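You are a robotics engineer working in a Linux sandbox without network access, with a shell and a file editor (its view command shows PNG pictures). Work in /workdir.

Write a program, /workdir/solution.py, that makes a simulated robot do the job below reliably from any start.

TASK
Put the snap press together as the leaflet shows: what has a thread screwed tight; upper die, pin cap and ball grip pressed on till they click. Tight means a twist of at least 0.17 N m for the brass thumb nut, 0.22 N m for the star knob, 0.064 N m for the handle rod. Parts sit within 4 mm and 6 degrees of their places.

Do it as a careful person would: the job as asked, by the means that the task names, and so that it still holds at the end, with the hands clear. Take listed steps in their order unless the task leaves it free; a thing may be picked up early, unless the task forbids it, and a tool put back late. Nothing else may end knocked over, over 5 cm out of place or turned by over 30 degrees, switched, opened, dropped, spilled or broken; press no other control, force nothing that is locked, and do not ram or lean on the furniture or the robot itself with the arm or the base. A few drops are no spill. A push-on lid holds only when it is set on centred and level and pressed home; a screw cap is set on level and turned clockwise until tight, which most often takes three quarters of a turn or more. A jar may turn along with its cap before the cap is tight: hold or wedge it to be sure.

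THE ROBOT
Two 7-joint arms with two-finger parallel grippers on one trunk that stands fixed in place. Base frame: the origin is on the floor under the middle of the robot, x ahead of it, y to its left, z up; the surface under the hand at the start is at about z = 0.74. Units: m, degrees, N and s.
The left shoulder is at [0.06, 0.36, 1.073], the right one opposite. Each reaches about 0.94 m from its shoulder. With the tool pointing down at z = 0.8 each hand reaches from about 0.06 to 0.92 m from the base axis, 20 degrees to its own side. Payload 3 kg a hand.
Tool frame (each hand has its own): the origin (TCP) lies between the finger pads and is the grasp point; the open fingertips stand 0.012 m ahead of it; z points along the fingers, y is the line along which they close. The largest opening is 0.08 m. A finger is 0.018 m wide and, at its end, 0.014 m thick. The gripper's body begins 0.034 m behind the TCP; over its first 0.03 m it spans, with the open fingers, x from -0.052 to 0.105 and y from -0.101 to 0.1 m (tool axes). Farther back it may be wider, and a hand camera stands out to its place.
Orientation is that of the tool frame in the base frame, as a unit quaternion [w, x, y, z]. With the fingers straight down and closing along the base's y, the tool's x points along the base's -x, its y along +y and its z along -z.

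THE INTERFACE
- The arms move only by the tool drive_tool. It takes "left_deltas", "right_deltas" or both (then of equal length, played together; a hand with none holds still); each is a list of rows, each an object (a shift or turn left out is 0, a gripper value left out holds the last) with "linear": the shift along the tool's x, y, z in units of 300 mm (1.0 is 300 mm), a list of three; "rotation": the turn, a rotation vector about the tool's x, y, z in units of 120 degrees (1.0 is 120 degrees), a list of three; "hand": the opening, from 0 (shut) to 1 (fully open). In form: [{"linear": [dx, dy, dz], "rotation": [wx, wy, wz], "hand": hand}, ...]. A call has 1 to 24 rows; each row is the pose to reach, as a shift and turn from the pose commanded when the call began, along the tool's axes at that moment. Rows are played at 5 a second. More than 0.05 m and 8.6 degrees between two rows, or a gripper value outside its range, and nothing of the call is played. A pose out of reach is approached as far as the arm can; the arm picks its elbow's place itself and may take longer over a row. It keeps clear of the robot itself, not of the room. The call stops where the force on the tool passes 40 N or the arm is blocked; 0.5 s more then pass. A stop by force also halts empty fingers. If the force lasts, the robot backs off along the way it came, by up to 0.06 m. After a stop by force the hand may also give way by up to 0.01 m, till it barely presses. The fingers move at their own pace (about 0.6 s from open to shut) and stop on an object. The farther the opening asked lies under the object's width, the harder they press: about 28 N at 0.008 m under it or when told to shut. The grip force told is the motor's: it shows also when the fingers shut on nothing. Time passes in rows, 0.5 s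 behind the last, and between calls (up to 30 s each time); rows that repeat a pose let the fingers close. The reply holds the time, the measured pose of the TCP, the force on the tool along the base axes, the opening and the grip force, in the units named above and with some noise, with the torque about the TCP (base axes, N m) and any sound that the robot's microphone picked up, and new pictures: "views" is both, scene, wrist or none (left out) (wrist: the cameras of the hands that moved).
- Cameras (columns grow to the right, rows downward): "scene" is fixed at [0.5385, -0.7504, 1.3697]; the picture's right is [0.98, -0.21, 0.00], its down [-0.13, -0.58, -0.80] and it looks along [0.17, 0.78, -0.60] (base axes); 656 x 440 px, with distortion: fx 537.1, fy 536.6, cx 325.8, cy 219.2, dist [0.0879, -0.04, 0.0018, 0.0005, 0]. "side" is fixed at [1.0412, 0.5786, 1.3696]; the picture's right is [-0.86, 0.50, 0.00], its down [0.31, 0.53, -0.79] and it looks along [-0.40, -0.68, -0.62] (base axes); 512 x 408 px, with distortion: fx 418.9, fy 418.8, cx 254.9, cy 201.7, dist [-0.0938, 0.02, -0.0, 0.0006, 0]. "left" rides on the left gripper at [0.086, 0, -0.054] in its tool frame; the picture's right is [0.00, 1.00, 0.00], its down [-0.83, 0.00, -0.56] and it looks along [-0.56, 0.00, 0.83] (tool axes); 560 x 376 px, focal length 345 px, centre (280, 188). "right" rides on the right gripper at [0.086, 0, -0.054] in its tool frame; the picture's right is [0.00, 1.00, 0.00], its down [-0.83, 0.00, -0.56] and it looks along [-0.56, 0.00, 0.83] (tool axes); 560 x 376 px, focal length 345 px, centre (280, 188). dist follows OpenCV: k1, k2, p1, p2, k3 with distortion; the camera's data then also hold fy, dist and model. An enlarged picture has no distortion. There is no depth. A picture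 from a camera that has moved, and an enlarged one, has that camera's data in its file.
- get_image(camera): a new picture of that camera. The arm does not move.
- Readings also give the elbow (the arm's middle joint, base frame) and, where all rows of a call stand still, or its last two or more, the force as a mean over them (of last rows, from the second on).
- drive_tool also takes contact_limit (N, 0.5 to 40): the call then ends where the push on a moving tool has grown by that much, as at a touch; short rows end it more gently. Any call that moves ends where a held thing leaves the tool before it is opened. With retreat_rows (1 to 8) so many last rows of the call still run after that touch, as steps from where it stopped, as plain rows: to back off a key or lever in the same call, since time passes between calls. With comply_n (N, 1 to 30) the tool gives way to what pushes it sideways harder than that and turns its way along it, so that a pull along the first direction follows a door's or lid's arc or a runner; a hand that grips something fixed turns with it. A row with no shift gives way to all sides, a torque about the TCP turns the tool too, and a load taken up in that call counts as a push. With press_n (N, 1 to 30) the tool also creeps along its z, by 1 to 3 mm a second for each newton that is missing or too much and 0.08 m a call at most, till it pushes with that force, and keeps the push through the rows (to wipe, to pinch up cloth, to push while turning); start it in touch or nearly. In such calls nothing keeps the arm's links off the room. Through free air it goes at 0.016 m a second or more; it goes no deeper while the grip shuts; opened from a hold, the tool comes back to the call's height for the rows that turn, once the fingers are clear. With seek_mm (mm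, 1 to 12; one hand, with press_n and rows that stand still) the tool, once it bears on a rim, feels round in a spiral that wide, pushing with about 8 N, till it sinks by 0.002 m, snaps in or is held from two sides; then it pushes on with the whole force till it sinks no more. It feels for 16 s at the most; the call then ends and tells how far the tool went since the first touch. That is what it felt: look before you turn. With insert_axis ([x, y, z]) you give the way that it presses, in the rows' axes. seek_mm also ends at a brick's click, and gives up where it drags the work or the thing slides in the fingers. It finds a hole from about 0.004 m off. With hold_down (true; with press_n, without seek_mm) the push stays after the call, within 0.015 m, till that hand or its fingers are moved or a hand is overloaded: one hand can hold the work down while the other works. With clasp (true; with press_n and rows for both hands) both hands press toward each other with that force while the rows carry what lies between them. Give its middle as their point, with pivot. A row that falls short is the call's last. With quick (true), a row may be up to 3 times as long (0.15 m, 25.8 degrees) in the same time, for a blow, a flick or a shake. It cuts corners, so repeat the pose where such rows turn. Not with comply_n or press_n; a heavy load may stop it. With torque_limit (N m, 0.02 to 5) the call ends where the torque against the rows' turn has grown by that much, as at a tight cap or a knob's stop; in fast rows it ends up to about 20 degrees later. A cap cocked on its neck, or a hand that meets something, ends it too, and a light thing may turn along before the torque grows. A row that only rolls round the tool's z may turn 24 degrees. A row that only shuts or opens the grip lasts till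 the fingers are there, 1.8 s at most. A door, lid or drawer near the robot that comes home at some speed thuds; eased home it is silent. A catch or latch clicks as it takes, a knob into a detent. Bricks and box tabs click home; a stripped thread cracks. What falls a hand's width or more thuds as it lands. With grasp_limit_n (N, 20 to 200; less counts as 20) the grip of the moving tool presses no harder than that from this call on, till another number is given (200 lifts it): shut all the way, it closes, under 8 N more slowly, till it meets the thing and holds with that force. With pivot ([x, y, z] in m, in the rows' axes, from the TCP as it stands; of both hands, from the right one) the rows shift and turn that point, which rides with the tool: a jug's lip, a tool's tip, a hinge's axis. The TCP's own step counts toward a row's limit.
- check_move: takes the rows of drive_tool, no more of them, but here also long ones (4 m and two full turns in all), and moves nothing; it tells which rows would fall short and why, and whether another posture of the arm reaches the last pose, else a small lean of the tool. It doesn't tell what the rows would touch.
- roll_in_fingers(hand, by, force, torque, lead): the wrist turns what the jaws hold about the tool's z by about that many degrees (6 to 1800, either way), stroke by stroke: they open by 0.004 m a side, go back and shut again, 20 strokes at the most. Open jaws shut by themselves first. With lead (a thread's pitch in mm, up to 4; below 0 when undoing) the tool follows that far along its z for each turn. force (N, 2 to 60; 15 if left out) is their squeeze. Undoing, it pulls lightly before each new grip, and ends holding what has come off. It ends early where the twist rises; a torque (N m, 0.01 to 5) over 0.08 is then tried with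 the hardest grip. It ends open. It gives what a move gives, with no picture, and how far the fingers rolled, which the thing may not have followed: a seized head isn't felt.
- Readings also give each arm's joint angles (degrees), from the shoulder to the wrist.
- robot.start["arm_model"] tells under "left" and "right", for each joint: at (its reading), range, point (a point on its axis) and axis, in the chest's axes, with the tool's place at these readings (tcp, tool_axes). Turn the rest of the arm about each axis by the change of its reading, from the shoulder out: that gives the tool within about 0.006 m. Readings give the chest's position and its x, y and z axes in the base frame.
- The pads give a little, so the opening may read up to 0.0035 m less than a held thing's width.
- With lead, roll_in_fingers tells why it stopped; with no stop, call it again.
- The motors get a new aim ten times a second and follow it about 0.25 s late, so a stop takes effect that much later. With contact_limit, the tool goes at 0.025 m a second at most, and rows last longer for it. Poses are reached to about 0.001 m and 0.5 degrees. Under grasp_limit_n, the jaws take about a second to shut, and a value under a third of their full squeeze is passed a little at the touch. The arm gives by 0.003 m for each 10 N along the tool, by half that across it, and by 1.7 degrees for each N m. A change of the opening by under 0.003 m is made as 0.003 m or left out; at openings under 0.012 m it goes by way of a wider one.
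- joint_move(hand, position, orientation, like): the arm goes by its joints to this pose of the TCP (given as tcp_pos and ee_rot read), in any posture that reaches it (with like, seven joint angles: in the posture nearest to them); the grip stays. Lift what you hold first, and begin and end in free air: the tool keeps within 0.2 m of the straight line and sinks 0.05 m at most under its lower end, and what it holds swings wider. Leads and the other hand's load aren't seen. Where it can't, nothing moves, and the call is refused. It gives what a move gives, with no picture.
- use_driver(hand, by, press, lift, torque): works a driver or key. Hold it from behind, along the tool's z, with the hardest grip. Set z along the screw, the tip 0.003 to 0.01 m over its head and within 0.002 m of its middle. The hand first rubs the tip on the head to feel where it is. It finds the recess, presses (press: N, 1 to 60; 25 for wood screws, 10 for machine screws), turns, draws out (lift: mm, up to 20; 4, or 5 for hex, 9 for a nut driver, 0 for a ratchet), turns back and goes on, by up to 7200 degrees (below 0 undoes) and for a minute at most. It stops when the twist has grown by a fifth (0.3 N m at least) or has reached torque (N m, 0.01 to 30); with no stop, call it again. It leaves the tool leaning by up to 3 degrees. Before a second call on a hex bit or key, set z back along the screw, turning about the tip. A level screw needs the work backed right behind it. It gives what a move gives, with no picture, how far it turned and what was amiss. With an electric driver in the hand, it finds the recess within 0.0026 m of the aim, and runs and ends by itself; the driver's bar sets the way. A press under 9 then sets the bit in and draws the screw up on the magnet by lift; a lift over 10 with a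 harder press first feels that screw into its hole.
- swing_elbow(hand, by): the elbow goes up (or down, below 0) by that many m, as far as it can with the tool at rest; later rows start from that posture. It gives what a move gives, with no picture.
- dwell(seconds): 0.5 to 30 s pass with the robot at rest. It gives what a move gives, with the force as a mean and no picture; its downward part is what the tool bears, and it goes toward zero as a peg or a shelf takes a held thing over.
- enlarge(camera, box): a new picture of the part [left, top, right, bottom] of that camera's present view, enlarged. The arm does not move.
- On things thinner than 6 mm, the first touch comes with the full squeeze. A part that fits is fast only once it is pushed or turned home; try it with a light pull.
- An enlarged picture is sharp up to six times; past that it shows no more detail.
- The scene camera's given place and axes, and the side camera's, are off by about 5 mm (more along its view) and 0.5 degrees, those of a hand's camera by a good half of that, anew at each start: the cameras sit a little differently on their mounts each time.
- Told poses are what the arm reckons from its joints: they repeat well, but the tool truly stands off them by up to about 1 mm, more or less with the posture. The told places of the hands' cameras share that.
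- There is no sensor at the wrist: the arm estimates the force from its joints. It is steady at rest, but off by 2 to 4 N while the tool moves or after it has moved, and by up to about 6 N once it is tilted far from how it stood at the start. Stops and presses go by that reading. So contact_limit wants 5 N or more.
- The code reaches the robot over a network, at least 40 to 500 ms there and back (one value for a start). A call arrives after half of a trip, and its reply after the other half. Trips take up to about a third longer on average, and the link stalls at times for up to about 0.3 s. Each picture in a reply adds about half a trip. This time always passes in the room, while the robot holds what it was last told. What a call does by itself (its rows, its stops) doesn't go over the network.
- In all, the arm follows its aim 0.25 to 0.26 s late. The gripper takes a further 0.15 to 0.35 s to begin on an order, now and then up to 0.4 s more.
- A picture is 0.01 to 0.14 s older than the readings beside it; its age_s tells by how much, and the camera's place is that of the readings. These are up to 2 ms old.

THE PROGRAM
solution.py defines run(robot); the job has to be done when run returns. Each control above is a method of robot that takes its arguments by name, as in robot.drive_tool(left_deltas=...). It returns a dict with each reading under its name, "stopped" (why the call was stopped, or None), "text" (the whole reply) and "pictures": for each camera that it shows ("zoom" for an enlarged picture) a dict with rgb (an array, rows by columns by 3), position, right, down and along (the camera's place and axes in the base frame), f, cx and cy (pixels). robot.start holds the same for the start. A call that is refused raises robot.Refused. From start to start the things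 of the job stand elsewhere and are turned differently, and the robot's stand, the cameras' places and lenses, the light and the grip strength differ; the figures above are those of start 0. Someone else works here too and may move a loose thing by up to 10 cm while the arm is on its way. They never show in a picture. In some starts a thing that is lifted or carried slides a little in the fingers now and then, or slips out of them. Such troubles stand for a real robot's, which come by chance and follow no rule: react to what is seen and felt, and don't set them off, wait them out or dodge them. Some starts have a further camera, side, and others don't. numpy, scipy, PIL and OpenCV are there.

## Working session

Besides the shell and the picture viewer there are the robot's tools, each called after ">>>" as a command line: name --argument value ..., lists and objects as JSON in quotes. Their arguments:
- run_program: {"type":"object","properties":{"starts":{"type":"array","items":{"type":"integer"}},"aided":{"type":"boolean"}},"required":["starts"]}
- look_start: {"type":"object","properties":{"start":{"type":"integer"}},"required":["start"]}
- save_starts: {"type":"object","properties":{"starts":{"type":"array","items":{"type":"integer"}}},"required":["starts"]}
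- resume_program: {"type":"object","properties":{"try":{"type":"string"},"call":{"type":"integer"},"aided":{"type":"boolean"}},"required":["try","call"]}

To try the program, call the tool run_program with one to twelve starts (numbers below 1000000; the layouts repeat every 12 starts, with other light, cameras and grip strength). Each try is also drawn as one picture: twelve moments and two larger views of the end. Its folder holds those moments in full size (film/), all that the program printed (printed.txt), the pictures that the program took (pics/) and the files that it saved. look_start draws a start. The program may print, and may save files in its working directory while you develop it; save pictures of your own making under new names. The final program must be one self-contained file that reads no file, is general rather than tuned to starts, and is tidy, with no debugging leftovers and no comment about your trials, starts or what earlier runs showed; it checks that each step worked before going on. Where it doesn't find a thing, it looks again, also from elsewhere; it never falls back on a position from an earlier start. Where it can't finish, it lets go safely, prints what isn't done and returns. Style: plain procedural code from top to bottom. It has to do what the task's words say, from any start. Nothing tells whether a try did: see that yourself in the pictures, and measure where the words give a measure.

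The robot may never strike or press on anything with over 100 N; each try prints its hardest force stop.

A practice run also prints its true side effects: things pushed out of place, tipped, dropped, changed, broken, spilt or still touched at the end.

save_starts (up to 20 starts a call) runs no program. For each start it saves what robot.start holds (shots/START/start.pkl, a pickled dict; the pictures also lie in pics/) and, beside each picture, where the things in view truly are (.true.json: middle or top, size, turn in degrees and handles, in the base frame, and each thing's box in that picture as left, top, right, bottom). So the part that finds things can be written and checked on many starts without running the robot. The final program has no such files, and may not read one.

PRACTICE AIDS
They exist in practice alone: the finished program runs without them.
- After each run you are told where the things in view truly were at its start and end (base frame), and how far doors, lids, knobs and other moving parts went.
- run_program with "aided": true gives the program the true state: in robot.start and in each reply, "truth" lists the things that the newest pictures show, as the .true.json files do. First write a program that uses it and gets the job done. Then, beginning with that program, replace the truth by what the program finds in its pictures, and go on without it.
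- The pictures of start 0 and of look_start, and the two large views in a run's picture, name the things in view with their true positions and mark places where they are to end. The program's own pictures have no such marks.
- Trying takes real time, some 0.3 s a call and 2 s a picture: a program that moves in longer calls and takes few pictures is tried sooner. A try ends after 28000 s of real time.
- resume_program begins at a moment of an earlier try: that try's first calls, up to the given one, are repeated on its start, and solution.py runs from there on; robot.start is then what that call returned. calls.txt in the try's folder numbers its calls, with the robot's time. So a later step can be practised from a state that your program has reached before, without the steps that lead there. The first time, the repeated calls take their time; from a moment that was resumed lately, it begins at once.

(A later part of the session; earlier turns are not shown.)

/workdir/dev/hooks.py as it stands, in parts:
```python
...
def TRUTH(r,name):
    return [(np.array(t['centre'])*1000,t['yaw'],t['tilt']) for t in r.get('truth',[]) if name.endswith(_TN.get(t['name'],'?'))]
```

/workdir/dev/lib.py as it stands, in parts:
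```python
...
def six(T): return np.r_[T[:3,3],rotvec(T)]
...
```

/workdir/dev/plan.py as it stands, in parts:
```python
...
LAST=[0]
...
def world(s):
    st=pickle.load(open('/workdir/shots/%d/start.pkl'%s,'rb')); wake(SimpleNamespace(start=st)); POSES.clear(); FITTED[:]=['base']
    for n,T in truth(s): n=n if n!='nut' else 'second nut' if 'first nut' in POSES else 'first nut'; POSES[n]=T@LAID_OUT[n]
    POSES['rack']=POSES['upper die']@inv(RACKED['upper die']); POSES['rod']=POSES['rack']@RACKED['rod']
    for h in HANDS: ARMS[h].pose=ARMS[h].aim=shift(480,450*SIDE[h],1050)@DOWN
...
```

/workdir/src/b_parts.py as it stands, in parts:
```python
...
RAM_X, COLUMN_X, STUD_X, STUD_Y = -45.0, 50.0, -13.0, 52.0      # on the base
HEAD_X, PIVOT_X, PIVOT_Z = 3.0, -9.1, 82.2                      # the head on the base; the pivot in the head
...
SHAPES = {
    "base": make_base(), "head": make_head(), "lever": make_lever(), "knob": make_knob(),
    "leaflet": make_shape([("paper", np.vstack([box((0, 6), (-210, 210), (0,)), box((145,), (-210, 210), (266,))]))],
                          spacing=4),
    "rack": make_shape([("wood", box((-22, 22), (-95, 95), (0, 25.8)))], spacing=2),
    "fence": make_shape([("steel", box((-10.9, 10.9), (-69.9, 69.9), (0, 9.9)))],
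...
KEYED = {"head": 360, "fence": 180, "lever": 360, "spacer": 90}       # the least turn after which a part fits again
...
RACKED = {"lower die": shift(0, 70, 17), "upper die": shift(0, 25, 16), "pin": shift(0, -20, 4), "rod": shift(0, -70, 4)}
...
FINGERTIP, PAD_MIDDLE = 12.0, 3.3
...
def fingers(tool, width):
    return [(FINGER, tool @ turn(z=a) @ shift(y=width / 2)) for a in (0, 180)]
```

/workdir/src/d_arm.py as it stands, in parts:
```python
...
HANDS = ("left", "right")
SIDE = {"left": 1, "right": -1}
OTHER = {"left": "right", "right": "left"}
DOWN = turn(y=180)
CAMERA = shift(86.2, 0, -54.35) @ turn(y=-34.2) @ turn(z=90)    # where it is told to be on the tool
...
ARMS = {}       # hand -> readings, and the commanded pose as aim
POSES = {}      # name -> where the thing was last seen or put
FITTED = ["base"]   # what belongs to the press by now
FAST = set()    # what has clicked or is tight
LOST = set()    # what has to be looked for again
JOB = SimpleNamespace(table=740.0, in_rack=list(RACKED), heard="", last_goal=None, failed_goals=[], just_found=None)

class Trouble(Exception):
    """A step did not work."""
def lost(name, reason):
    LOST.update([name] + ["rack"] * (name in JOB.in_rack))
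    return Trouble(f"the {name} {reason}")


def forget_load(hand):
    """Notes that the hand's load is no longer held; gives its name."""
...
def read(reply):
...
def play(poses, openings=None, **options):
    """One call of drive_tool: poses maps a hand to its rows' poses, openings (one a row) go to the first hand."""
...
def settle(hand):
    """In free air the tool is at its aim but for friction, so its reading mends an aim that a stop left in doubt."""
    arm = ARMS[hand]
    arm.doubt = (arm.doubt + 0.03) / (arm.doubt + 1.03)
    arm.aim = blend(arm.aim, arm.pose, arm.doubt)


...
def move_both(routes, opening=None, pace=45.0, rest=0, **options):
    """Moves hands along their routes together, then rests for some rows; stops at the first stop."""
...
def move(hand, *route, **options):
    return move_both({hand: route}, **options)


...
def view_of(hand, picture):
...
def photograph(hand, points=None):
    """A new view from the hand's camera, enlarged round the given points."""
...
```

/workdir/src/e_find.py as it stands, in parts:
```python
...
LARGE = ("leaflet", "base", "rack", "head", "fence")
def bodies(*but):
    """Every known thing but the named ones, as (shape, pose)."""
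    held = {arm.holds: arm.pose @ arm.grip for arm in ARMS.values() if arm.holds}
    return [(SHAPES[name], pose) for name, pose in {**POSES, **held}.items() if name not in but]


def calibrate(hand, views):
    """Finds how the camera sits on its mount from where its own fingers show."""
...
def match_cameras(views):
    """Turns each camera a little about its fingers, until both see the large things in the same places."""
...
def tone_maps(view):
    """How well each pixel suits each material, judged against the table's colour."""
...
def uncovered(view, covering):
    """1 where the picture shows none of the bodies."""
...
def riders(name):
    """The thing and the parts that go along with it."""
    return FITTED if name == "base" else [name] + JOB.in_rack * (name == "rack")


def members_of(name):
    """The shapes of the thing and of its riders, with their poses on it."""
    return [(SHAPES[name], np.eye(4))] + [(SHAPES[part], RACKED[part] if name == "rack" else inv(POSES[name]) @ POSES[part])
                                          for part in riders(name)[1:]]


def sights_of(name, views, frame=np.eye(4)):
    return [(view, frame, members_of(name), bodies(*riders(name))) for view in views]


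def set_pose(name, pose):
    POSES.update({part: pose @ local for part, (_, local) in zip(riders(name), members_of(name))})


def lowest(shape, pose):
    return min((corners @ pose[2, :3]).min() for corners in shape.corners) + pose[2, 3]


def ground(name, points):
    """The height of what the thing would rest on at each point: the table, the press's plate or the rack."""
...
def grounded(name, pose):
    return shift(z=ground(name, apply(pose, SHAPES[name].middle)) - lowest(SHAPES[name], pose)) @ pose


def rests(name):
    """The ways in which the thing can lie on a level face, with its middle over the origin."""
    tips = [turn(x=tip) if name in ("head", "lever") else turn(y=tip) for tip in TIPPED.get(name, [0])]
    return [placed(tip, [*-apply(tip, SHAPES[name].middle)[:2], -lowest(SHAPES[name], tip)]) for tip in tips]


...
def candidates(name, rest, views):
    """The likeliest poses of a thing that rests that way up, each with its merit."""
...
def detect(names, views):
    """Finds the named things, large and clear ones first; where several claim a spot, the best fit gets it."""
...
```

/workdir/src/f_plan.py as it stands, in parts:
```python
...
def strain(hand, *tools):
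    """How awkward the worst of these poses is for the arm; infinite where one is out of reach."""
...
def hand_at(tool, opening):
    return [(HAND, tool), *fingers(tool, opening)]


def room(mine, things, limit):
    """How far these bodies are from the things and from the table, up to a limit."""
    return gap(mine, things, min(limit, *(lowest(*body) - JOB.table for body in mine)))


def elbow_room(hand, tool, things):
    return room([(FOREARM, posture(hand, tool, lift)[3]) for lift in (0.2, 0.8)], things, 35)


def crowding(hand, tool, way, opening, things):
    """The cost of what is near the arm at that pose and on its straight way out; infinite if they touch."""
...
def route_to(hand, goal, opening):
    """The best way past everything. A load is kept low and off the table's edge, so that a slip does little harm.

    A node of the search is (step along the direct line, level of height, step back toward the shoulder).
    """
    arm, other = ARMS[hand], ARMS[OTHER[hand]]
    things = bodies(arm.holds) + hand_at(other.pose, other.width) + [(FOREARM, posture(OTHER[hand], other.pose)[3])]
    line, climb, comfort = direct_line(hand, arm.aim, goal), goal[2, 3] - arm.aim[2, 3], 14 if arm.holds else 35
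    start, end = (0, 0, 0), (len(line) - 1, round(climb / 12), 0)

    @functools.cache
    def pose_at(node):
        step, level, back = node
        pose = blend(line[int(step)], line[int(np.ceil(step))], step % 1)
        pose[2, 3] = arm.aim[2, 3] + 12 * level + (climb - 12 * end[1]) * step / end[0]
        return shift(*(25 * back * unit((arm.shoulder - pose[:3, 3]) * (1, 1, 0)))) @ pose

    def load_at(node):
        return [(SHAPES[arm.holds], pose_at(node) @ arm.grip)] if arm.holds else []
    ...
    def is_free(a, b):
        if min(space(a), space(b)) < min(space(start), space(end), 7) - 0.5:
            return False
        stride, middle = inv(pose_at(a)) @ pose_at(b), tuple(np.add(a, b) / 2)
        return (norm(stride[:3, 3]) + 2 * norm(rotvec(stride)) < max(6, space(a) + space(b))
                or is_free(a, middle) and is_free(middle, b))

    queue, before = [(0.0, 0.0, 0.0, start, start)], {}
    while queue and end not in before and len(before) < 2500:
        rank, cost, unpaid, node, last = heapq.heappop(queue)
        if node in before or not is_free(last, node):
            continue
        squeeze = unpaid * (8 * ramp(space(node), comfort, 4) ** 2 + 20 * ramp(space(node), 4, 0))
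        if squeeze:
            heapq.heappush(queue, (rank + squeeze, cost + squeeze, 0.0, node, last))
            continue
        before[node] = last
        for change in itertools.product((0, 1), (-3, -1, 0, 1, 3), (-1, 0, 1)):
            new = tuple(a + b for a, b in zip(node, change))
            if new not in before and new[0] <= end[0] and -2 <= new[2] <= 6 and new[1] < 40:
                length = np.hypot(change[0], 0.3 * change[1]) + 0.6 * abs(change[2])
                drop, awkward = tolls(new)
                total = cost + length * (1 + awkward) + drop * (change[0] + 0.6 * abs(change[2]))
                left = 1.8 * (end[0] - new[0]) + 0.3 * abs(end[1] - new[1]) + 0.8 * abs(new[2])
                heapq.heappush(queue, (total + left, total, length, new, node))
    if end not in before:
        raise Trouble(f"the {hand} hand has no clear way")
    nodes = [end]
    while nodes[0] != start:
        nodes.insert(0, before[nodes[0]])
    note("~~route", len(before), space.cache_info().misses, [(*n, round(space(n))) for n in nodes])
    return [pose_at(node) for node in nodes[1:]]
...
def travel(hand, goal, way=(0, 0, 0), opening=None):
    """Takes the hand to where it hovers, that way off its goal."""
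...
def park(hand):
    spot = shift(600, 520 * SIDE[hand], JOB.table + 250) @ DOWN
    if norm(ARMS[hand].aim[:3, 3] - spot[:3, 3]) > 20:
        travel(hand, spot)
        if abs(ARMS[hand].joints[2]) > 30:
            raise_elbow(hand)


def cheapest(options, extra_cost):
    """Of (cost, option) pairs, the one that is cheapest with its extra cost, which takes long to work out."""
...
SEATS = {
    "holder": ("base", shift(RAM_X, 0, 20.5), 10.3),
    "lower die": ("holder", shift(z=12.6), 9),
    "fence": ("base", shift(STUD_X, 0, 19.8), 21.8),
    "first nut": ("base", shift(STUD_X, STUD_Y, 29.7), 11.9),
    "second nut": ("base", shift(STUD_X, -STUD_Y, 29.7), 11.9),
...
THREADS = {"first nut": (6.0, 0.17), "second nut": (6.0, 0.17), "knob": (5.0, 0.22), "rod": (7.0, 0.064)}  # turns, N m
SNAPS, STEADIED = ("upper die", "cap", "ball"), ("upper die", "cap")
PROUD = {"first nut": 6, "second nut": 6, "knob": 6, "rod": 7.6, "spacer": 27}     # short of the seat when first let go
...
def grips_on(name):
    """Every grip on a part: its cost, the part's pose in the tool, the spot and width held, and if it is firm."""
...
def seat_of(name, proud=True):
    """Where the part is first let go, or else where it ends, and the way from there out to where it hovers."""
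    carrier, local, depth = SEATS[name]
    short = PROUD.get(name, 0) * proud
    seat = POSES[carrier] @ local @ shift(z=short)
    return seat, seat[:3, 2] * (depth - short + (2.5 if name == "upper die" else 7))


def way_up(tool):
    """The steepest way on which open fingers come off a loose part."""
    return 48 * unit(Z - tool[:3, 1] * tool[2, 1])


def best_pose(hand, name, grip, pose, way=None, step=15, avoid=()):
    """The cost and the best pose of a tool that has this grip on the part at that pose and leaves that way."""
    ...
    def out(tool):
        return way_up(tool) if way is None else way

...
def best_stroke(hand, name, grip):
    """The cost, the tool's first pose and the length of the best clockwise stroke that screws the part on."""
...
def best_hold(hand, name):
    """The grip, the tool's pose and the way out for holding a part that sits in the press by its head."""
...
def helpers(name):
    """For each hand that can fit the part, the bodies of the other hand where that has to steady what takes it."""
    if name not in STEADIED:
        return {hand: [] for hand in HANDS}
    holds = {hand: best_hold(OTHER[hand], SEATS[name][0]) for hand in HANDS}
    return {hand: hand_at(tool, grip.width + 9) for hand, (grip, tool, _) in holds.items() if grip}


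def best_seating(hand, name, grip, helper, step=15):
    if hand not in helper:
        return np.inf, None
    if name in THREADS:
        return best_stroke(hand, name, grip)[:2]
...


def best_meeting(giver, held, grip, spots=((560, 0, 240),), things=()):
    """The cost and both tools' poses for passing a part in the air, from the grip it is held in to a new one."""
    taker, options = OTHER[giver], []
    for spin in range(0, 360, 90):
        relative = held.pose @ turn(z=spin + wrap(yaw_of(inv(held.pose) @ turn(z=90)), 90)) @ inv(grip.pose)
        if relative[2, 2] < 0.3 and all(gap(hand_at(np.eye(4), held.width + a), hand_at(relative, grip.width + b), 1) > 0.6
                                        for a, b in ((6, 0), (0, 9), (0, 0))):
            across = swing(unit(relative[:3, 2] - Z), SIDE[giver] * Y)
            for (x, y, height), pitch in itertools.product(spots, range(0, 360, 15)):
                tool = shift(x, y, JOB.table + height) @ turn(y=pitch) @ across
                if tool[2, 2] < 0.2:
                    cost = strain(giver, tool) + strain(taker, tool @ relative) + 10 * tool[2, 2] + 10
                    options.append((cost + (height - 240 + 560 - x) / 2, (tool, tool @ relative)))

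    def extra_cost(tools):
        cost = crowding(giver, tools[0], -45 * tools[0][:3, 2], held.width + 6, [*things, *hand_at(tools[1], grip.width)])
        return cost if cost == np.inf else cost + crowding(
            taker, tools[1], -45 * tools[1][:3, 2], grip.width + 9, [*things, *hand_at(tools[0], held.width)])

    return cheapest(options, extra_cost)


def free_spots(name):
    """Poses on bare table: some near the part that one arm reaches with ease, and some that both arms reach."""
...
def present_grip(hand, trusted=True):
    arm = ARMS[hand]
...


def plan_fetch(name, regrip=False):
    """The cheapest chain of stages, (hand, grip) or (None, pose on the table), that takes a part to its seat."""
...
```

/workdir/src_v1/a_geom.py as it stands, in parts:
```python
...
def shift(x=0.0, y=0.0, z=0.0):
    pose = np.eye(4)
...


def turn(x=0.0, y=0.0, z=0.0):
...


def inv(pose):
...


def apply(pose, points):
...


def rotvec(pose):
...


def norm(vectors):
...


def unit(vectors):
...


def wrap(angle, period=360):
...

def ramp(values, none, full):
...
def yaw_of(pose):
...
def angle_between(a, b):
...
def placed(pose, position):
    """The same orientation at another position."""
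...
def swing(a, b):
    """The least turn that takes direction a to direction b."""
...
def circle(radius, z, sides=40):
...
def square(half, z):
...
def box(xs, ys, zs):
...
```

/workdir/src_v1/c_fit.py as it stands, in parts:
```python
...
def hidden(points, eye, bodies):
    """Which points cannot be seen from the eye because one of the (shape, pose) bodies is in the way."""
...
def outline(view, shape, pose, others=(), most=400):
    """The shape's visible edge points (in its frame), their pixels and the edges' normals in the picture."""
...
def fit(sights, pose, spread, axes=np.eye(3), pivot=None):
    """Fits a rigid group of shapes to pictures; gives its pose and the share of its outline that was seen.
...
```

```bash
cd /workdir && cat > src/g_look.py <<'EOF'


# ---------------------------------------------------------------- looking

def bounds(name, pose, margin):
    shape = SHAPES[name]
    return apply(pose, box(*np.c_[shape.low - margin, shape.high + margin]))


def aligned(name, seat, pose):
    """Of the seat's turns that suit the part, the one nearest to the pose."""
    spin = yaw_of(inv(seat) @ pose)
    return seat @ turn(z=spin - (wrap(spin, KEYED[name]) if name in KEYED else 0))


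def short_of_seat(name):
    """How far a part that is lined up with its seat stands out of it; infinite if it is elsewhere."""
    if name not in SEATS or name not in POSES or SEATS[name][0] not in FITTED:
        return np.inf
    local = inv(aligned(name, seat_of(name, proud=False)[0], POSES[name])) @ POSES[name]
    return local[2, 3] if norm(local[:2, 3]) < 3 and norm(rotvec(local)) < 5 else np.inf


def first_look():
    views = [view_of(hand, JOB.robot.start["pictures"][hand]) for hand in HANDS]
    for left, right in ((690, 320, 18), (640, -20, 10)), ((640, 110, 10), (680, -230, 18)):
        move_both({hand: [shift(x, y, JOB.table + 330) @ turn(y=lean) @ DOWN]
                   for hand, (x, y, lean) in zip(HANDS, (left, right))}, rest=1)
        views += [photograph(hand) for hand in HANDS]
    for hand in HANDS:
        calibrate(hand, views)
    detect(["base"], views)
    if POSES:
        match_cameras(views)
    POSES.clear()
    detect(list(SHAPES), views)
    LOST.update(set(SHAPES) - set(POSES) - set(RACKED))


def look_at_grip(hand, views=None):
    """Measures how the part sits in the hand; it may have slid downward between the pads."""
    arm = ARMS[hand]
    name, pivot = arm.holds, PAD_MIDDLE * Z
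    views = views or [photograph(hand, bounds(name, arm.pose @ arm.grip, 6))]
    sights = sights_of(name, views, arm.pose)
    for _, _, _, others in sights:
        others += fingers(arm.pose, arm.width - 1)      # keeps the pads' edges from being taken for the part's
    starts = [arm.grip @ turn(z=spin) for spin in ((0, 15, 30, 45) if name == "knob" else (0,))]
    grip, seen = max((fit(sights, start, [0.8, 0.2, 0.5, 0.2, 2, 0.2], pivot=pivot) for start in starts), key=lambda f: f[1])
    note("grip", seen, six(grip @ inv(arm.grip)))
    for down in arm.downs + [-arm.pose[2, :3]]:
        axes = swing(Z, unit(down * (1, 0, 1)))[:3, :3]
        slid, fits = fit(sights, shift(*(4 * axes[:, 2])) @ placed(grip, arm.grip[:3, 3]), [0.4, 0.2, 3, 0.2, 2, 0.2], axes, pivot)
        note("grip slid", fits, six(slid @ inv(arm.grip)))
        if fits > seen + 0.06:
            grip, seen = slid, fits
    if seen < 0.3:
        raise Trouble(f"the {name} does not show in the hand")
    arm.grip, arm.downs = grip, [-arm.pose[2, :3]]
    return views


def carried_by(name):
    """The fitted part and all that it carries."""
    return [name] + [part for child in FITTED[1:] if SEATS[child][0] == name for part in carried_by(child)]


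def carriers_of(name):
    """What carries the part, from the base on."""
    return [] if name == "base" else carriers_of(SEATS[name][0]) + [SEATS[name][0]]


def look_at_press(hand, spot, name):
    """Updates the press's pose from pictures that show the spot and the part; gives the pictures."""
    arm = ARMS[hand]
    near = np.vstack([spot + box((-16, 16), (-16, 16), (-12, 5)),
                      bounds(name, arm.pose @ arm.grip if arm.holds else POSES[name], 3)])
    views = [photograph(hand), photograph(hand, near)]
    for carrier in carriers_of(name):
        parts = carried_by(carrier)
        spread = [2, 2, 1, 0.1, 0.1, 0.6] if carrier == "base" else [0.7, 0.7, 0.3, 0, 0, 0.5]
        members = [(SHAPES[part], POSES[part]) for part in parts]
        change, seen = fit([(view, np.eye(4), members, bodies(*parts)) for view in views], np.eye(4), spread, pivot=spot)
        note("press", carrier, seen, apply(change, spot) - spot, rotvec(change))
        if seen > 0.33:
            level = shift(*apply(change, spot)) @ turn(z=yaw_of(change)) @ shift(*-spot)
            POSES.update({part: level @ POSES[part] for part in parts})
        elif carrier == "base":
            raise lost("base", "is not where it was")
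    return views


def along_seat(name):
    """Poses of the part on its way into its seat."""
    seat, depth = aligned(name, seat_of(name, proud=False)[0], POSES[name]), SEATS[name][2]
    return [seat @ shift(z=height) for height in np.arange(0, depth + 1, max(3, depth / 12))]


def check_seated(hand, name):
    views = look_at_press(hand, apply(POSES[name], SHAPES[name].middle), name)
    spread = [0.5, 0.5, 0.8, 0.5, 0.5, 15 if name == "knob" else 2 * (name in KEYED)]
    fits = [fit(sights_of(name, views), pose, spread, pose[:3, :3]) for pose in along_seat(name)]
    POSES[name], seen = max(fits, key=lambda found: found[1] + 0.06 * (found is fits[0]))
    note("SEATED", name, [f[1] for f in fits], six(inv(along_seat(name)[0]) @ POSES[name]))
    if seen < 0.33 or short_of_seat(name) > 2.5:
        raise lost(name, "does not show in its place")


def view_from_new_side(spot, distance, earlier, frame=None):
    """Takes an empty hand to where its camera faces the spot from another side than before; gives the view."""
    options = []
    for hand, yaw, pitch, more in itertools.product(HANDS, range(-150, 181, 30), (-15, 5, 25), (0, 70, 140)):
        camera = turn(z=yaw) @ turn(y=pitch) @ DOWN @ CAMERA
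        tool = placed(camera, spot - (distance + more) * camera[:3, 2]) @ inv(CAMERA)
        alike = sum(60 * ramp(angle_between(camera[:3, 2], view.told[:3, 2]), 45, 0) for view in earlier)
        trip = norm(tool[:3, 3] - ARMS[hand].aim[:3, 3]) / 30 + 15 * any(view.hand != hand for view in earlier)
        if not ARMS[hand].holds:
            options.append((strain(hand, tool) + alike + trip + more / 5, (hand, tool)))

    def extra_cost(option):
        hand, tool = option
        if min(room(hand_at(tool, 80), bodies(), 35), elbow_room(hand, tool, bodies())) < 35:
            return np.inf
        screens = [(shape, pose) for shape, pose in bodies() if norm(apply(pose, shape.middle) - spot) > 15]
        return 10 * hidden(spot + circle(15, 4, 6), apply(tool, CAMERA[:3, 3]), screens).sum()

    _, choice = cheapest(options, extra_cost)
    if choice is None:
        return []
    park(OTHER[choice[0]])
    travel(*choice, opening=80)
    return [photograph(choice[0], frame)]


def two_views(spot, distance, frame=None):
    views = view_from_new_side(spot, distance, [], frame)
    return views + view_from_new_side(spot, distance, views, frame)


def examine(name, guesses, rest_on_ground=True):
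    """Looks closely from two sides at where a thing may be; true if it is there, and its pose is then noted."""
    shape, frame = SHAPES[name], np.vstack([bounds(name, pose, 10) for pose in guesses])
    sights = sights_of(name, two_views(frame.mean(0), 170 + 1.6 * shape.radius, frame))
    if not sights:
        return False

    def evidence(found):
        length = sum(len(outline(view, shape, found[0], others, 5000)[0]) for view, _, _, others in sights)
        return (found[1] - 0.4) * length

    fits = [fit(sights, pose, [3, 3, 1.5, 0, 0, 12 * (period_of(name, pose) > 1)]) for pose in guesses]
    fits = sorted(fits, key=evidence)[-4:]
    askew = max((fit(sights, pose, [3, 3, 4, 8, 8, 8]) for pose, _ in fits), key=evidence)
    pose, seen = fits[-1]
    note("examine", name, [(f[1], round(evidence(f)), f[0][:3, 2]) for f in fits[::-1] + [askew]], pose[:3, 3])
    if askew[1] > seen + 0.12:
        pose, seen = askew
    elif rest_on_ground and abs(grounded(name, pose) - pose).max() < 3:
        pose = grounded(name, pose)
    if seen > (0.36 if name in ("spring", "rack", "leaflet") else 0.45):
        set_pose(name, pose)
        return True
    return False


def search_round(name, spot):
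    """Looks for a thing, lying any way up, round a spot on the table; true if it is found."""
    views = two_views(spot, 350)
    for view in views:
        view.tones = tone_maps(view)
        view.tones["ground"] = np.maximum(view.tones["ground"], view.tones["green"] * (name not in LARGE))
        view.free = uncovered(view, view.blockers + bodies(*riders(name), *["base", "rack"] * (name not in LARGE)))
    claims = [claim for rest in rests(name) for claim in candidates(name, rest, views)] if views else []
    tried = []
    for merit, _, pose in sorted(claims, key=lambda claim: -claim[0]):
        middle = apply(pose, SHAPES[name].middle)
        note("claim", name, merit, middle, pose[:3, 2])
        if merit > 0.25 and len(tried) < 3 and all(norm(middle - other) > 15 for other in tried):
            tried.append(middle)
            guesses = [grounded(name, shift(*middle) @ turn(z=yaw) @ rest) for rest in rests(name)
                       for yaw in range(0, period_of(name, rest), 30) if name not in LARGE]
            if examine(name, guesses + [pose, pose @ turn(z=180)]):
                return True
    return False


def look_for(name):
    """Finds a thing that is not where it was: in its seat or its hole, round its last place, then all over the table."""
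    last = POSES[name][:3, 3] if name in POSES else np.array([700, 0, JOB.table])
    places = [[POSES["rack"] @ RACKED[name]]] if name in RACKED and "rack" in POSES else []
    if name in POSES and name in SEATS and SEATS[name][0] in FITTED:
        places.append(along_seat(name))
    if name in JOB.in_rack:
        JOB.in_rack.remove(name)
    for poses in places:
        if min(norm(pose[:3, 3] - last) for pose in poses) < 35 and examine(name, poses, rest_on_ground=False):
            return
    spots = sorted(itertools.product((620, 840), (-420, -150, 150, 420)), key=lambda spot: norm(spot - last[:2]))
    if not any(search_round(name, np.array([x, y, JOB.table])) for x, y in [last[:2]] + spots):
        raise Trouble(f"the {name} cannot be found")


def find_lost(wanted):
    for name in wanted:
        if name in LOST:
            look_for(name)
            LOST.remove(name)
EOF
git mv 2>/dev/null; rm src/g_work.py; cat > src/h_work.py <<'EOF'


# ---------------------------------------------------------------- handling parts

def close_in(hand, goal, way, distances):
    """Nears a pose against the way in steps."""
    for distance in distances:
        reply = move(hand, shift(*(unit(way) * distance)) @ goal, pace=5, contact_limit=15)
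        note("close_in", distance, ARMS[hand].pose[:3, 3] - ARMS[hand].aim[:3, 3], rotvec(ARMS[hand].pose @ inv(goal)), ARMS[hand].force)
        if reply["stopped"]:
            raise Trouble(f"the {hand} hand was stopped on its way in")
        settle(hand)


def advance(hand, way, distance, pace, limit):
    return move(hand, shift(*(-unit(way) * distance)) @ ARMS[hand].aim, pace=pace, contact_limit=limit)


def set_opening(hand, opening):
    move(hand, ARMS[hand].aim, opening=opening)


def withdraw(hand, way, pace=15):
    ARMS[hand].refuge = shift(*way) @ ARMS[hand].aim
    if move(hand, ARMS[hand].refuge, pace=pace, rest=1)["stopped"]:
        raise Trouble(f"the {hand} hand was stopped on its way out")
    settle(hand)


def grasp(hand, name, grip, tool, way):
    """Goes in to the tool's pose and shuts the hand on the part, which the pads centre and square."""
    arm = ARMS[hand]
    close_in(hand, tool, way, (30, 0))
    set_opening(hand, 0)
    note("gripped", arm.width, grip.width, arm.force)
    if not -4.5 < arm.width - grip.width < 2:
        raise Trouble(f"the grip on the {name} failed")
    arm.holds, arm.planned, arm.downs = name, grip, [-arm.pose[2, :3]]
    arm.grip = shift(*((inv(arm.pose) @ tool)[:3, 3] * (1, 0, 1))) @ grip.pose


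def let_go(hand, way):
    forget_load(hand)
    set_opening(hand, ARMS[hand].width + 6.4)
    withdraw(hand, way)


def take(hand, name, grip):
    """Looks closely at a loose part, grips it and lifts it clear of what it rests on or in."""
    tool = best_pose(hand, name, grip, POSES[name])[1]
    if tool is None:
        raise Trouble(f"the {name} cannot be gripped as planned")
    park(OTHER[hand])
    travel(hand, tool, way_up(tool), opening=grip.width + 9)
    sights = sights_of(name, [photograph(hand, bounds(name, POSES[name], 7))])
    pose, seen = fit(sights, POSES[name], [3, 3, 0.3, 0, 0, 4 * (period_of(name, POSES[name]) > 1)])
    note("take", name, seen, six(pose), six(pose) - six(POSES[name]))
    if seen < 0.35:
        raise lost(name, "is not where it was")
    tool, POSES[name] = pose @ inv(POSES[name]) @ tool, pose
    lift = (ground(name, pose[:3, 3]) + 15 - lowest(SHAPES[name], pose)) * Z
    if short_of_seat(name) < SEATS[name][2] + 3:
        lift = pose[:3, 2] * (SEATS[name][2] + 7 - short_of_seat(name))
    LOST.add(name)      # a grip that fails may move it
    grasp(hand, name, grip, tool, way_up(tool))
    LOST.remove(name)
    if name in JOB.in_rack:
        JOB.in_rack.remove(name)
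    withdraw(hand, lift if lift[2] > -1 and norm(lift) > 4 else 15 * Z, pace=6)


def set_down(hand, pose):
    name = ARMS[hand].holds
    look_at_grip(hand)
    tool = best_pose(hand, name, present_grip(hand), pose, step=5)[1]
    if tool is None:
        raise Trouble(f"the {name} cannot be set down as it is held")
    travel(hand, tool, 15 * Z)
    advance(hand, Z, 11, 3.0, 6)["stopped"] or advance(hand, Z, 6, 1.0, 6)
    let_go(hand, way_up(tool))
    POSES[name] = grounded(name, POSES[name])


def hand_over(giver, grip):
    """Passes the held part, low over the table, to the other hand, which takes it in that grip."""
    arm, taker = ARMS[giver], OTHER[giver]
    name = arm.holds
    spots = list(itertools.product((560, 600, 640), (-200, -100, 0, 100, 200), (80, 120, 170, 240)))
    tools = best_meeting(giver, present_grip(giver), grip, spots, bodies(name))[1]
    if tools is None:
        raise Trouble(f"the {name} cannot be passed on as it is held")
    note("meet at", tools[0][:3, 3], tools[0][:3, 2], tools[1][:3, 2])
    on_part = inv(tools[0] @ arm.grip) @ tools[1]
    way = -45 * tools[1][:3, 2]
    if norm(ARMS[taker].aim[:3, 3] - tools[0][:3, 3]) < 150:
        park(taker)
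    travel(giver, tools[0])
    travel(taker, tools[1], way, opening=grip.width + 9)
    own = look_at_grip(giver)[0]
    part = bounds(name, arm.pose @ arm.grip, 4)
    view = photograph(taker, np.vstack([part, apply(arm.pose, box((-12, 12), (-32, 32), (-20, 14)))]))
    view.blockers = view.blockers[:2]
    members = [(SHAPES[name], arm.grip), *fingers(np.eye(4), arm.width)]
    there, seen = fit([(view, np.eye(4), members, [])], arm.pose, [1.5, 1.5, 1.5, 0.3, 0.3, 0.3])
    note("meeting", seen, six(inv(arm.pose) @ there))
    view.blockers += fingers(there, arm.width)
    sights = [(own, arm.pose, members_of(name), []), (view, there, members_of(name), [])]
    held, seen = fit(sights, arm.grip, [1, 0.2, 1, 0.2, 1, 0.2], pivot=PAD_MIDDLE * Z)
    note("both", seen, six(held @ inv(arm.grip)))
    grasp(taker, name, grip, there @ held @ on_part, way)
    let_go(giver, -45 * arm.aim[:3, 2])


def holder_of(name):
    return next((hand for hand in HANDS if ARMS[hand].holds == name), None)


def fetch(name, regrip):
    """Gets the part into a hand in a grip that suits its seat; gives that hand."""
    for hand, target in plan_fetch(name, regrip):
        if not hand:
            set_down(holder_of(name), target)
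        elif holder_of(name):
            hand_over(holder_of(name), target)
        else:
            take(hand, name, target)
    return holder_of(name)


def take_hold(hand, name):
    """Grips a part that sits in the press by its head."""
    pose, (grip, tool, way) = POSES[name], best_hold(hand, name)
    if grip is None:
        raise Trouble(f"the {name} cannot be held in its place")
    note("hold", name, grip.lean, tool[:3, 2], tool[:3, 0])
    travel(hand, tool, way, opening=grip.width + 9)
    carrier = POSES[SEATS[name][0]]
    look_at_press(hand, apply(pose, grip.spot), name)
    grasp(hand, name, grip, POSES[SEATS[name][0]] @ inv(carrier) @ tool, way)


# ---------------------------------------------------------------- fitting parts

def line_up(hand):
    """Brings the held part before its seat; gives the tool's pose for when it is home, and the way out."""
    arm = ARMS[hand]
    name = arm.holds
    seat, way = seat_of(name)
    cost, tool = best_seating(hand, name, present_grip(hand), helpers(name), 5)
    if cost == np.inf:
        raise Trouble(f"the {name} cannot be put in place as it is held")
    note("seating", name, tool[:3, 2], tool[:3, 0])
    park(OTHER[hand])
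    travel(hand, tool, way)
    if name in STEADIED:
        take_hold(OTHER[hand], SEATS[name][0])
        JOB.last_goal = hand, tool
    depth = SEATS[name][2] - PROUD.get(name, 0)
    mouth = apply(seat, (COLUMN_X - HEAD_X) * X * (name == "head") + depth * Z)
    look_at_grip(hand, look_at_press(hand, mouth, name))
    seat, way = seat_of(name)
    home = aligned(name, seat, arm.pose @ arm.grip) @ inv(arm.grip)
    close_in(hand, home, way, (norm(way), depth + 2))
    arm.refuge = shift(*way) @ home
    return home, way


def short_of(hand, home, way):
    return (ARMS[hand].pose[:3, 3] - home[:3, 3]) @ unit(way)


def slide_home(hand, home, way, end=-3.0, slack=2.5):
    """Slides the held part in against the way; where it catches, it is tried a little to each side."""
    arm, start = ARMS[hand], ARMS[hand].aim
    sideways = unit(np.cross(home[:3, 1], way))
    for a, b in (0, 0), (1, 0), (-1, 0), (0, 1), (0, -1):
        if a or b:
            move(hand, start, shift(*(1.3 * a * sideways + b * home[:3, 1])) @ start, pace=5, rest=1)
        for stop_at, pace in (short_of(hand, home, way) - 5, 1.2), (max(3, end), 3.5), (end, 1.0):
            if short_of(hand, home, way) > stop_at + 0.5:
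                reply = advance(hand, way, short_of(hand, home, way) - stop_at, pace, 7)
                note("slide", arm.pose[:3, 3] - home[:3, 3], arm.force)
                if reply["stopped"]:
                    break
        if short_of(hand, home, way) < slack:
            return
    raise Trouble(f"the {arm.holds} does not go in")


def screw_tight(hand):
    """Screws on the held part stroke by stroke, until the fingers slip on it and its twist is felt."""
    arm = ARMS[hand]
    grip, opening = arm.planned, arm.width + 8
    name = forget_load(hand)
    turns, twist = THREADS[name]
    stroke = best_stroke(hand, name, grip)[2]
    seat = aligned(name, seat_of(name, proud=False)[0], arm.pose @ grip.pose)
    proud = np.clip((inv(seat) @ POSES[name])[2, 3] + 1, 0, PROUD[name])

    def tool(spin, turned):
        height = np.clip(PROUD[name] * (1 - turned / 360 / turns), 0, proud)
        return seat @ shift(z=height) @ turn(z=-spin) @ inv(grip.pose)

    def twist_felt(turned):
        play({hand: [tool(0, turned)] * 2}, [opening] * 2)
        reply = play({hand: [tool(spin, turned) for spin in (0, 4, 8, 12)]}, [0] * 4, torque_limit=1.1 * twist)
        set_opening(hand, opening)
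        return bool(reply["stopped"])

    LOST.add(name)      # until it is known to be tight
    if norm(tool(0, 0)[:3, 3] - arm.pose[:3, 3]) > 2.5:
        set_opening(hand, opening)
        move(hand, tool(0, 0), pace=3)
    arc = np.linspace(0, stroke, 2 + stroke // 21)
    for turned in range(0, int(360 * (turns + 4)), stroke):
        rows = [tool(spin, turned + spin) for spin in arc] + [tool(spin, turned + stroke) for spin in arc[::-1]]
        reply = play({hand: rows}, [0] * len(arc) + [opening] * len(arc), quick=True)
        note("~~stroke", turned, arm.pose[:3, 3] - arm.aim[:3, 3], TRUTH(reply, name))
        arm.refuge = shift(z=35) @ arm.aim
        if reply["stopped"]:
            raise Trouble(f"the hand was stopped while it turned the {name}")
        if turned > 360 * turns and all(twist_felt(turned) for _ in range(3)):
            note("tight", name, stroke, turned)
            POSES[name] = seat
            FAST.add(name)
            LOST.remove(name)
            withdraw(hand, 48 * Z)
            return
    raise Trouble(f"the {name} does not get tight")


def press_home(hand, home, way):
    """Pushes the held part on harder and harder until it clicks; a hand that steadies the carrier pushes back."""
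    arm = ARMS[hand]
    JOB.heard = ""
    slide_home(hand, home, way, end=1, slack=6)
    shares = {hand: -0.5, OTHER[hand]: 0.5} if ARMS[OTHER[hand]].holds else {hand: -0.7}
    starts = {pusher: ARMS[pusher].aim for pusher in shares}
    for depth in np.arange(1.5, 32, 1.5):
        reply = move_both({pusher: [shift(*(unit(way) * depth * shares[pusher])) @ starts[pusher]] for pusher in shares})
        note("PRESS", depth, arm.pose[:3, 3] - home[:3, 3], arm.force, ARMS[OTHER[hand]].force, TRUTH(reply, arm.holds))
        if "snap" in JOB.heard or reply["stopped"] or arm.force @ unit(way) > 30:
            break
    move_both({pusher: [starts[pusher]] for pusher in shares}, pace=3)
    note("eased", arm.pose[:3, 3] - home[:3, 3], arm.force)
    if "snap" not in JOB.heard:
        raise Trouble(f"the {arm.holds} does not click")
    FAST.add(arm.holds)


def put_on(name, regrip):
    """One attempt at fitting a part, from wherever it is."""
    if name in THREADS and not holder_of(name) and short_of_seat(name) < PROUD[name] + 2:
        hand = min(HANDS, key=lambda hand: best_stroke(hand, name, grips_on(name)[0])[0])
        park(OTHER[hand])
        take_hold(hand, name)
    else:
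        hand = fetch(name, regrip)
        home, way = line_up(hand)
        (press_home if name in SNAPS else slide_home)(hand, home, way)
    if name in THREADS:
        screw_tight(hand)
    elif name == "upper die":
        let_go(hand, -45 * unit(home[:3, 2] * (1, 1, 0)) - 5 * Z)
    else:
        let_go(hand, unit(way) * np.clip(norm(way), 35, 70))
    if ARMS[OTHER[hand]].holds:
        let_go(OTHER[hand], -35 * unit(way))
        park(OTHER[hand])
    check_seated(hand, name)


def back_out():
    """After trouble: each hand lets go of all but a loose part and goes back to where it last hovered."""
    for hand in sorted(HANDS, key=lambda hand: ARMS[hand].holds in FITTED):
        arm = ARMS[hand]
        if arm.holds in FITTED:
            forget_load(hand)
        if arm.refuge is not None:
            try:
                if not arm.holds:
                    set_opening(hand, max(arm.opening, arm.width + 4))
                move(hand, arm.refuge, pace=6, rest=1)
                settle(hand)
            except Trouble as trouble:
                print(f"While backing out, {trouble}.")


def install(name):
    """Fits a part, trying again in other ways after trouble; true if it ends in its place."""
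    JOB.failed_goals = []
    for attempt in range(9):
        try:
            find_lost(["base"] + ["rack"] * (name in RACKED) + [name])
            if holder_of(name) or short_of_seat(name) > 2.5 or name in {*THREADS, *SNAPS} - FAST:
                put_on(name, regrip=attempt % 3 == 2)
            POSES[name] = along_seat(name)[0]
            FITTED.append(name)
            return True
        except (Trouble, JOB.robot.Refused) as trouble:
            print(f"Trouble: {trouble}.")
            note("TROUBLE", trouble)
            JOB.failed_goals += [JOB.last_goal] * bool(JOB.last_goal)
            back_out()
    return False
EOF
sed -i 's/, just_found=None//' src/d_arm.py
cat > /tmp/t1.py <<'EOF'
exec(open('/workdir/dev/plan.py').read().split("if __name__")[0])
LOG=[]
def note(*a): LOG.append(a); LAST[0]=a
def go(h,goal,op=0):
    t=time.time(); r=route_to(h,goal,op); a=ARMS[h]; a.pose=a.aim=goal; a.width=op or a.width
    l=LAST[0]; print('   %s t%.1f n%d e%d'%(h[0],time.time()-t,l[1],l[2]),' '.join('%d,%d,%d:%d'%n for n in l[3]), 'STRAIN' if strain(h,*r)==np.inf else '')
def pk(h):
    spot = shift(600, 520 * SIDE[h], JOB.table + 250) @ DOWN
    if norm(ARMS[h].aim[:3,3]-spot[:3,3])>20: go(h,spot)
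s=int(sys.argv[1]); world(s)
for h in HANDS: ARMS[h].pose=ARMS[h].aim=shift(600, 520 * SIDE[h], JOB.table + 250) @ DOWN
for n in SEATS:
    if n in POSES and n in sys.argv[2].split(','):
        t=time.time(); ch=plan_fetch(n); print(n,'t%.1f'%(time.time()-t),'>'.join('%s%d%s'%(h[0],g.lean,'' if g.firm else '*') if h else 'T' for h,g in ch))
        hd=None
        for h,g in ch:
            if not h:
                tool=best_pose(hd,n,present_grip(hd),g,step=5)[1]; go(hd,shift(z=15)@tool); ARMS[hd].holds=None; POSES[n]=g; ARMS[hd].pose=ARMS[hd].aim=shift(z=48)@tool
            elif hd:
                t=time.time(); spots = list(itertools.product((560, 600, 640), (-200, -100, 0, 100, 200), (80, 120, 170, 240)))
                c,tools = best_meeting(hd, present_grip(hd), g, spots, bodies(n)); print('  meet t%.1f'%(time.time()-t),c,tools[0][:3,3],tools[0][:3,2],tools[1][:3,2])
                go(hd,tools[0]); go(h,tools[1]@shift(z=-45),g.width+9); a=ARMS[h]; a.pose=a.aim=tools[1]; a.holds=n; a.grip=g.pose; a.planned=g; a.width=g.width-1
                a=ARMS[hd]; a.holds=None; a.pose=a.aim=tools[0]@shift(z=-45)
            else:
                tool=best_pose(h,n,g,POSES[n])[1]; pk(OTHER[h]); go(h,shift(*way_up(tool))@tool,g.width+9)
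                a=ARMS[h]; a.pose=a.aim=shift(z=ground(n,POSES[n][:3,3])+15-lowest(SHAPES[n],POSES[n]))@tool; a.holds=n; a.grip=g.pose; a.planned=g; a.width=g.width-1
            hd=h
        seat,way=seat_of(n); tool=best_seating(hd,n,present_grip(hd),helpers(n),5)[1]; pk(OTHER[hd]); go(hd,shift(*way)@tool)
        a=ARMS[hd]; a.holds=None; a.pose=a.aim=shift(*(unit(way)*np.clip(norm(way),35,70) if n!='upper die' else -45 * unit(tool[:3, 2] * (1, 1, 0)) - 5 * Z))@tool
    POSES[n]=seat_of(n,False)[0]; FITTED.append(n)
EOF
OMP_NUM_THREADS=1 python3 /tmp/t1.py 1 "holder,lower die,spacer,head,ram,upper die,pin,cap,rod"
```

```text
holder t0.5 r0
   r t0.1 n12 e12 0,0,0:35 1,-3,0:35 2,-6,0:35 3,-9,0:35 4,-12,0:35 5,-15,0:35 6,-15,0:35 7,-15,0:35 8,-15,0:35 9,-15,0:35 10,-15,0:35 11,-15,0:35 
   r t1.1 n110 e320 0,0,0:15 0,1,0:25 1,2,0:19 2,3,0:13 3,3,0:19 4,3,0:13 4,2,0:7 
lower die t1.6 r-7
   r t0.1 n8 e23 0,0,0:13 1,1,1:32 2,1,1:33 3,1,1:35 4,1,0:35 5,1,0:35 6,1,0:35 7,1,0:35 
   r t1.9 n215 e590 0,0,0:15 1,0,0:14 2,-1,0:20 3,-1,0:18 3,0,0:25 4,1,0:18 5,1,0:16 6,2,0:19 6,1,0:8 
spacer t0.3 l-21
   r t0.1 n14 e15 0,0,0:19 1,3,0:35 2,6,0:35 3,9,0:35 4,12,0:35 5,13,0:35 6,13,0:35 7,13,0:35 8,13,0:35 9,13,0:35 10,13,0:35 11,13,0:35 12,13,0:35 13,13,0:35 
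   l t0.2 n21 e57 0,0,0:35 1,-3,0:35 2,-6,0:35 3,-9,0:35 4,-12,0:35 5,-12,0:34 6,-11,0:30 7,-12,0:30 8,-11,0:29 9,-12,0:30 10,-13,0:34 11,-13,0:30 12,-13,-1:33 13,-13,-1:35 13,-13,0:27 13,-14,0:23 
   l t3.7 n815 e1405 0,0,0:11 0,3,0:24 0,4,0:25 1,7,0:16 2,7,0:13 2,8,0:22 3,9,0:15 3,10,0:15 4,13,0:18 5,13,0:19 5,12,0:7 
head t0.1 r0
   l t0.1 n13 e14 0,0,0:32 1,3,0:35 2,4,0:35 3,4,0:35 4,4,0:35 5,4,0:35 6,4,0:35 7,4,0:35 8,4,0:35 9,4,0:35 10,4,0:35 11,4,0:35 12,4,0:35 
   r t0.1 n19 e22 0,0,0:35 1,-3,0:35 2,-6,0:35 3,-9,0:35 4,-10,0:35 5,-10,0:35 6,-10,0:35 7,-10,0:35 8,-10,0:35 9,-10,0:35 10,-10,0:35 11,-10,0:35 12,-10,0:35 13,-10,0:35 14,-10,0:35 15,-9,0:35 16,-9,0:35 17,-9,0:35 17,-10,0:25 
   r t4.7 n1163 e1771 0,0,0:15 1,0,0:16 1,1,0:16 2,2,0:13 2,3,0:22 3,4,0:21 4,5,0:15 4,8,0:16 4,9,0:20 4,10,0:20 5,13,0:18 6,13,0:19 6,12,0:7 
ram t7.7 l0*>r0
   r t0.1 n15 e15 0,0,0:35 1,0,0:35 2,0,0:35 3,0,0:35 4,0,0:35 5,0,0:35 6,0,0:35 7,0,0:35 8,0,0:35 9,0,0:35 10,0,0:35 11,0,0:35 12,0,0:35 13,0,0:35 14,0,0:35 
   l t0.1 n15 e25 0,0,0:35 1,-3,0:35 2,-6,0:35 3,-9,0:35 4,-12,0:35 5,-12,0:35 6,-12,0:35 7,-11,0:34 8,-10,0:35 8,-11,0:27 8,-12,0:15 
  meet t3.5 -82.83508152515255 [640.   0. 860.] [ 0. -1. -0.] [ 0.  1. -0.]
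   l t10.3 n2488 e4165 0,0,0:15 1,0,0:14 2,0,0:14 3,0,0:15 4,0,0:16 4,0,1:16 5,0,1:19 6,1,1:13 7,1,1:15 8,1,1:12 9,2,1:15 10,3,1:15 11,3,1:19 12,3,1:20 12,4,1:22 12,4,0:5 
   r t0.1 n13 e16 0,0,0:35 1,-3,0:35 2,-6,0:35 3,-9,0:35 4,-10,0:35 5,-11,0:35 6,-11,0:35 7,-11,0:35 8,-11,0:35 9,-11,0:35 10,-11,0:35 11,-11,0:35 12,-11,0:32 
   l t0.1 n13 e14 0,0,0:12 1,3,0:35 2,6,0:35 3,9,0:35 4,10,0:35 5,11,0:35 6,11,0:35 7,11,0:35 8,11,0:35 9,11,0:35 10,11,0:35 11,11,0:35 12,11,0:35 Traceback (most recent call last):
  File "/tmp/t1.py", line 28, in <module>
    seat,way=seat_of(n); tool=best_seating(hd,n,present_grip(hd),helpers(n),5)[1]; pk(OTHER[hd]); go(hd,shift(*way)@tool)
                                                                                                  ~~^^^^^^^^^^^^^^^^^^^^^
  File "/tmp/t1.py", line 5, in go
    t=time.time(); r=route_to(h,goal,op); a=ARMS[h]; a.pose=a.aim=goal; a.width=op or a.width
                     ~~~~~~~~^^^^^^^^^^^
  File "/workdir/src/f_plan.py", line 150, in route_to
    raise Trouble(f"the {hand} hand has no clear way")
Trouble: the right hand has no clear way
```

```bash
cd /workdir && cat > dev/ed.py <<'EOF'
def sub(path, old, new, count=1):
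    path='/workdir/'+path; s=open(path).read(); assert old in s, (path, old[:60]); open(path,'w').write(s.replace(old,new,count))
def between(path, a, b, new):
    path='/workdir/'+path; s=open(path).read(); i=s.index(a); j=s.index(b,i) if b else len(s); open(path,'w').write(s[:i]+new+s[j:])
A,B,C,D,E,F,G,H=['src/%s.py'%n for n in 'a_geom b_parts c_fit d_arm e_find f_plan g_look h_work'.split()]
EOF
python3 - <<'EOF'
exec(open('/workdir/dev/ed.py').read())
sub(F,'while queue and end not in before and len(before) < 2500:','while queue and end not in before:')
sub(F,'25 * back * unit','32 * back * unit')
sub(F,'and -2 <= new[2] <= 6 and new[1] < 40:','and 0 <= new[2] <= 4 and pose_at(new)[2, 3] < ceiling:')
sub(F,'''round(climb / 12), 0)
''','''round(climb / 12), 0)
    ceiling = max(JOB.table + 400, arm.aim[2, 3], goal[2, 3]) + 20
''')
sub(F,'left = 1.8 * (end[0] - new[0])','left = (2.5 if arm.holds else 1.5) * (end[0] - new[0])')
between(F,'''    def extra_cost(tools):''','''    return cheapest(options, extra_cost)


def free_spots''','''    def extra_cost(tools):
        hands = hand_at(tools[0], held.width), hand_at(tools[1], grip.width)
        if room(hands[0] + hands[1], things, 15) < 15:
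            return np.inf
        return (crowding(giver, tools[0], -45 * tools[0][:3, 2], held.width + 6, [*things, *hands[1]])
                + crowding(taker, tools[1], -45 * tools[1][:3, 2], grip.width + 9, [*things, *hands[0]]))

''')
EOF
sed -i "s/' '.join('%d,%d,%d:%d'%n for n in l\[3\])/' '.join('%d,%d,%d:%d'%n for n in l[3]) if a.holds and os.environ.get('V') else 'min %d ends %d %d'%(min(n[3] for n in l[3][1:-1] or l[3]),l[3][0][3],l[3][-1][3])/" /tmp/t1.py; cp /tmp/t1.py dev/route.py; OMP_NUM_THREADS=1 python3 /tmp/t1.py 1 "ram,upper die,pin,cap,rod"
```

```text
ram t7.5 l0*>r0
   l t0.1 n9 e11 min 35 ends 35 32 
  meet t2.9 -69.11159765959036 [600. 200. 860.] [ 0. -1. -0.] [0. 1. 0.]
   l t1.5 n449 e789 min 14 ends 15 16 
   r t1.2 n168 e441 min 16 ends 35 14 
   l t0.1 n13 e23 min 35 ends 12 35 
   r t5.0 n1302 e1995 min 11 ends 16 8 
upper die t10.9 r-7*>l-21*>r-7
   r t0.1 n11 e22 min 31 ends 35 26 
  meet t2.3 -89.78425503553008 [640. 200. 860.] [ 0.23  0.97 -0.06] [ 0.23 -0.97 -0.06]
   r t5.0 n1222 e1977 min 12 ends 15 18 
   l t0.1 n14 e16 min 32 ends 35 20 
  meet t0.7 -88.26515382676988 [640. 200. 820.] [ 0.24 -0.79 -0.57] [ 0.24  0.79 -0.57]
   l t0.7 n162 e328 min 14 ends 18 22 
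   r t1.7 n220 e582 min 11 ends 21 7 
   l t0.1 n8 e15 min 35 ends 25 35 
   r t13.8 n2394 e5140 min 11 ends 20 3 
pin t2.5 r-30
   r t0.5 n33 e127 min 28 ends 23 35 
   r t7.2 n2221 e3251 min 7 ends 15 7 
cap t4.8 r0
   r t0.8 n43 e219 min 30 ends 35 35 
   r t6.4 n1799 e2567 min 7 ends 15 7 
rod t1.4 r0
   r t0.1 n19 e35 min 28 ends 26 18 
   r t5.1 n1469 e2325 min 11 ends 15 8 
```

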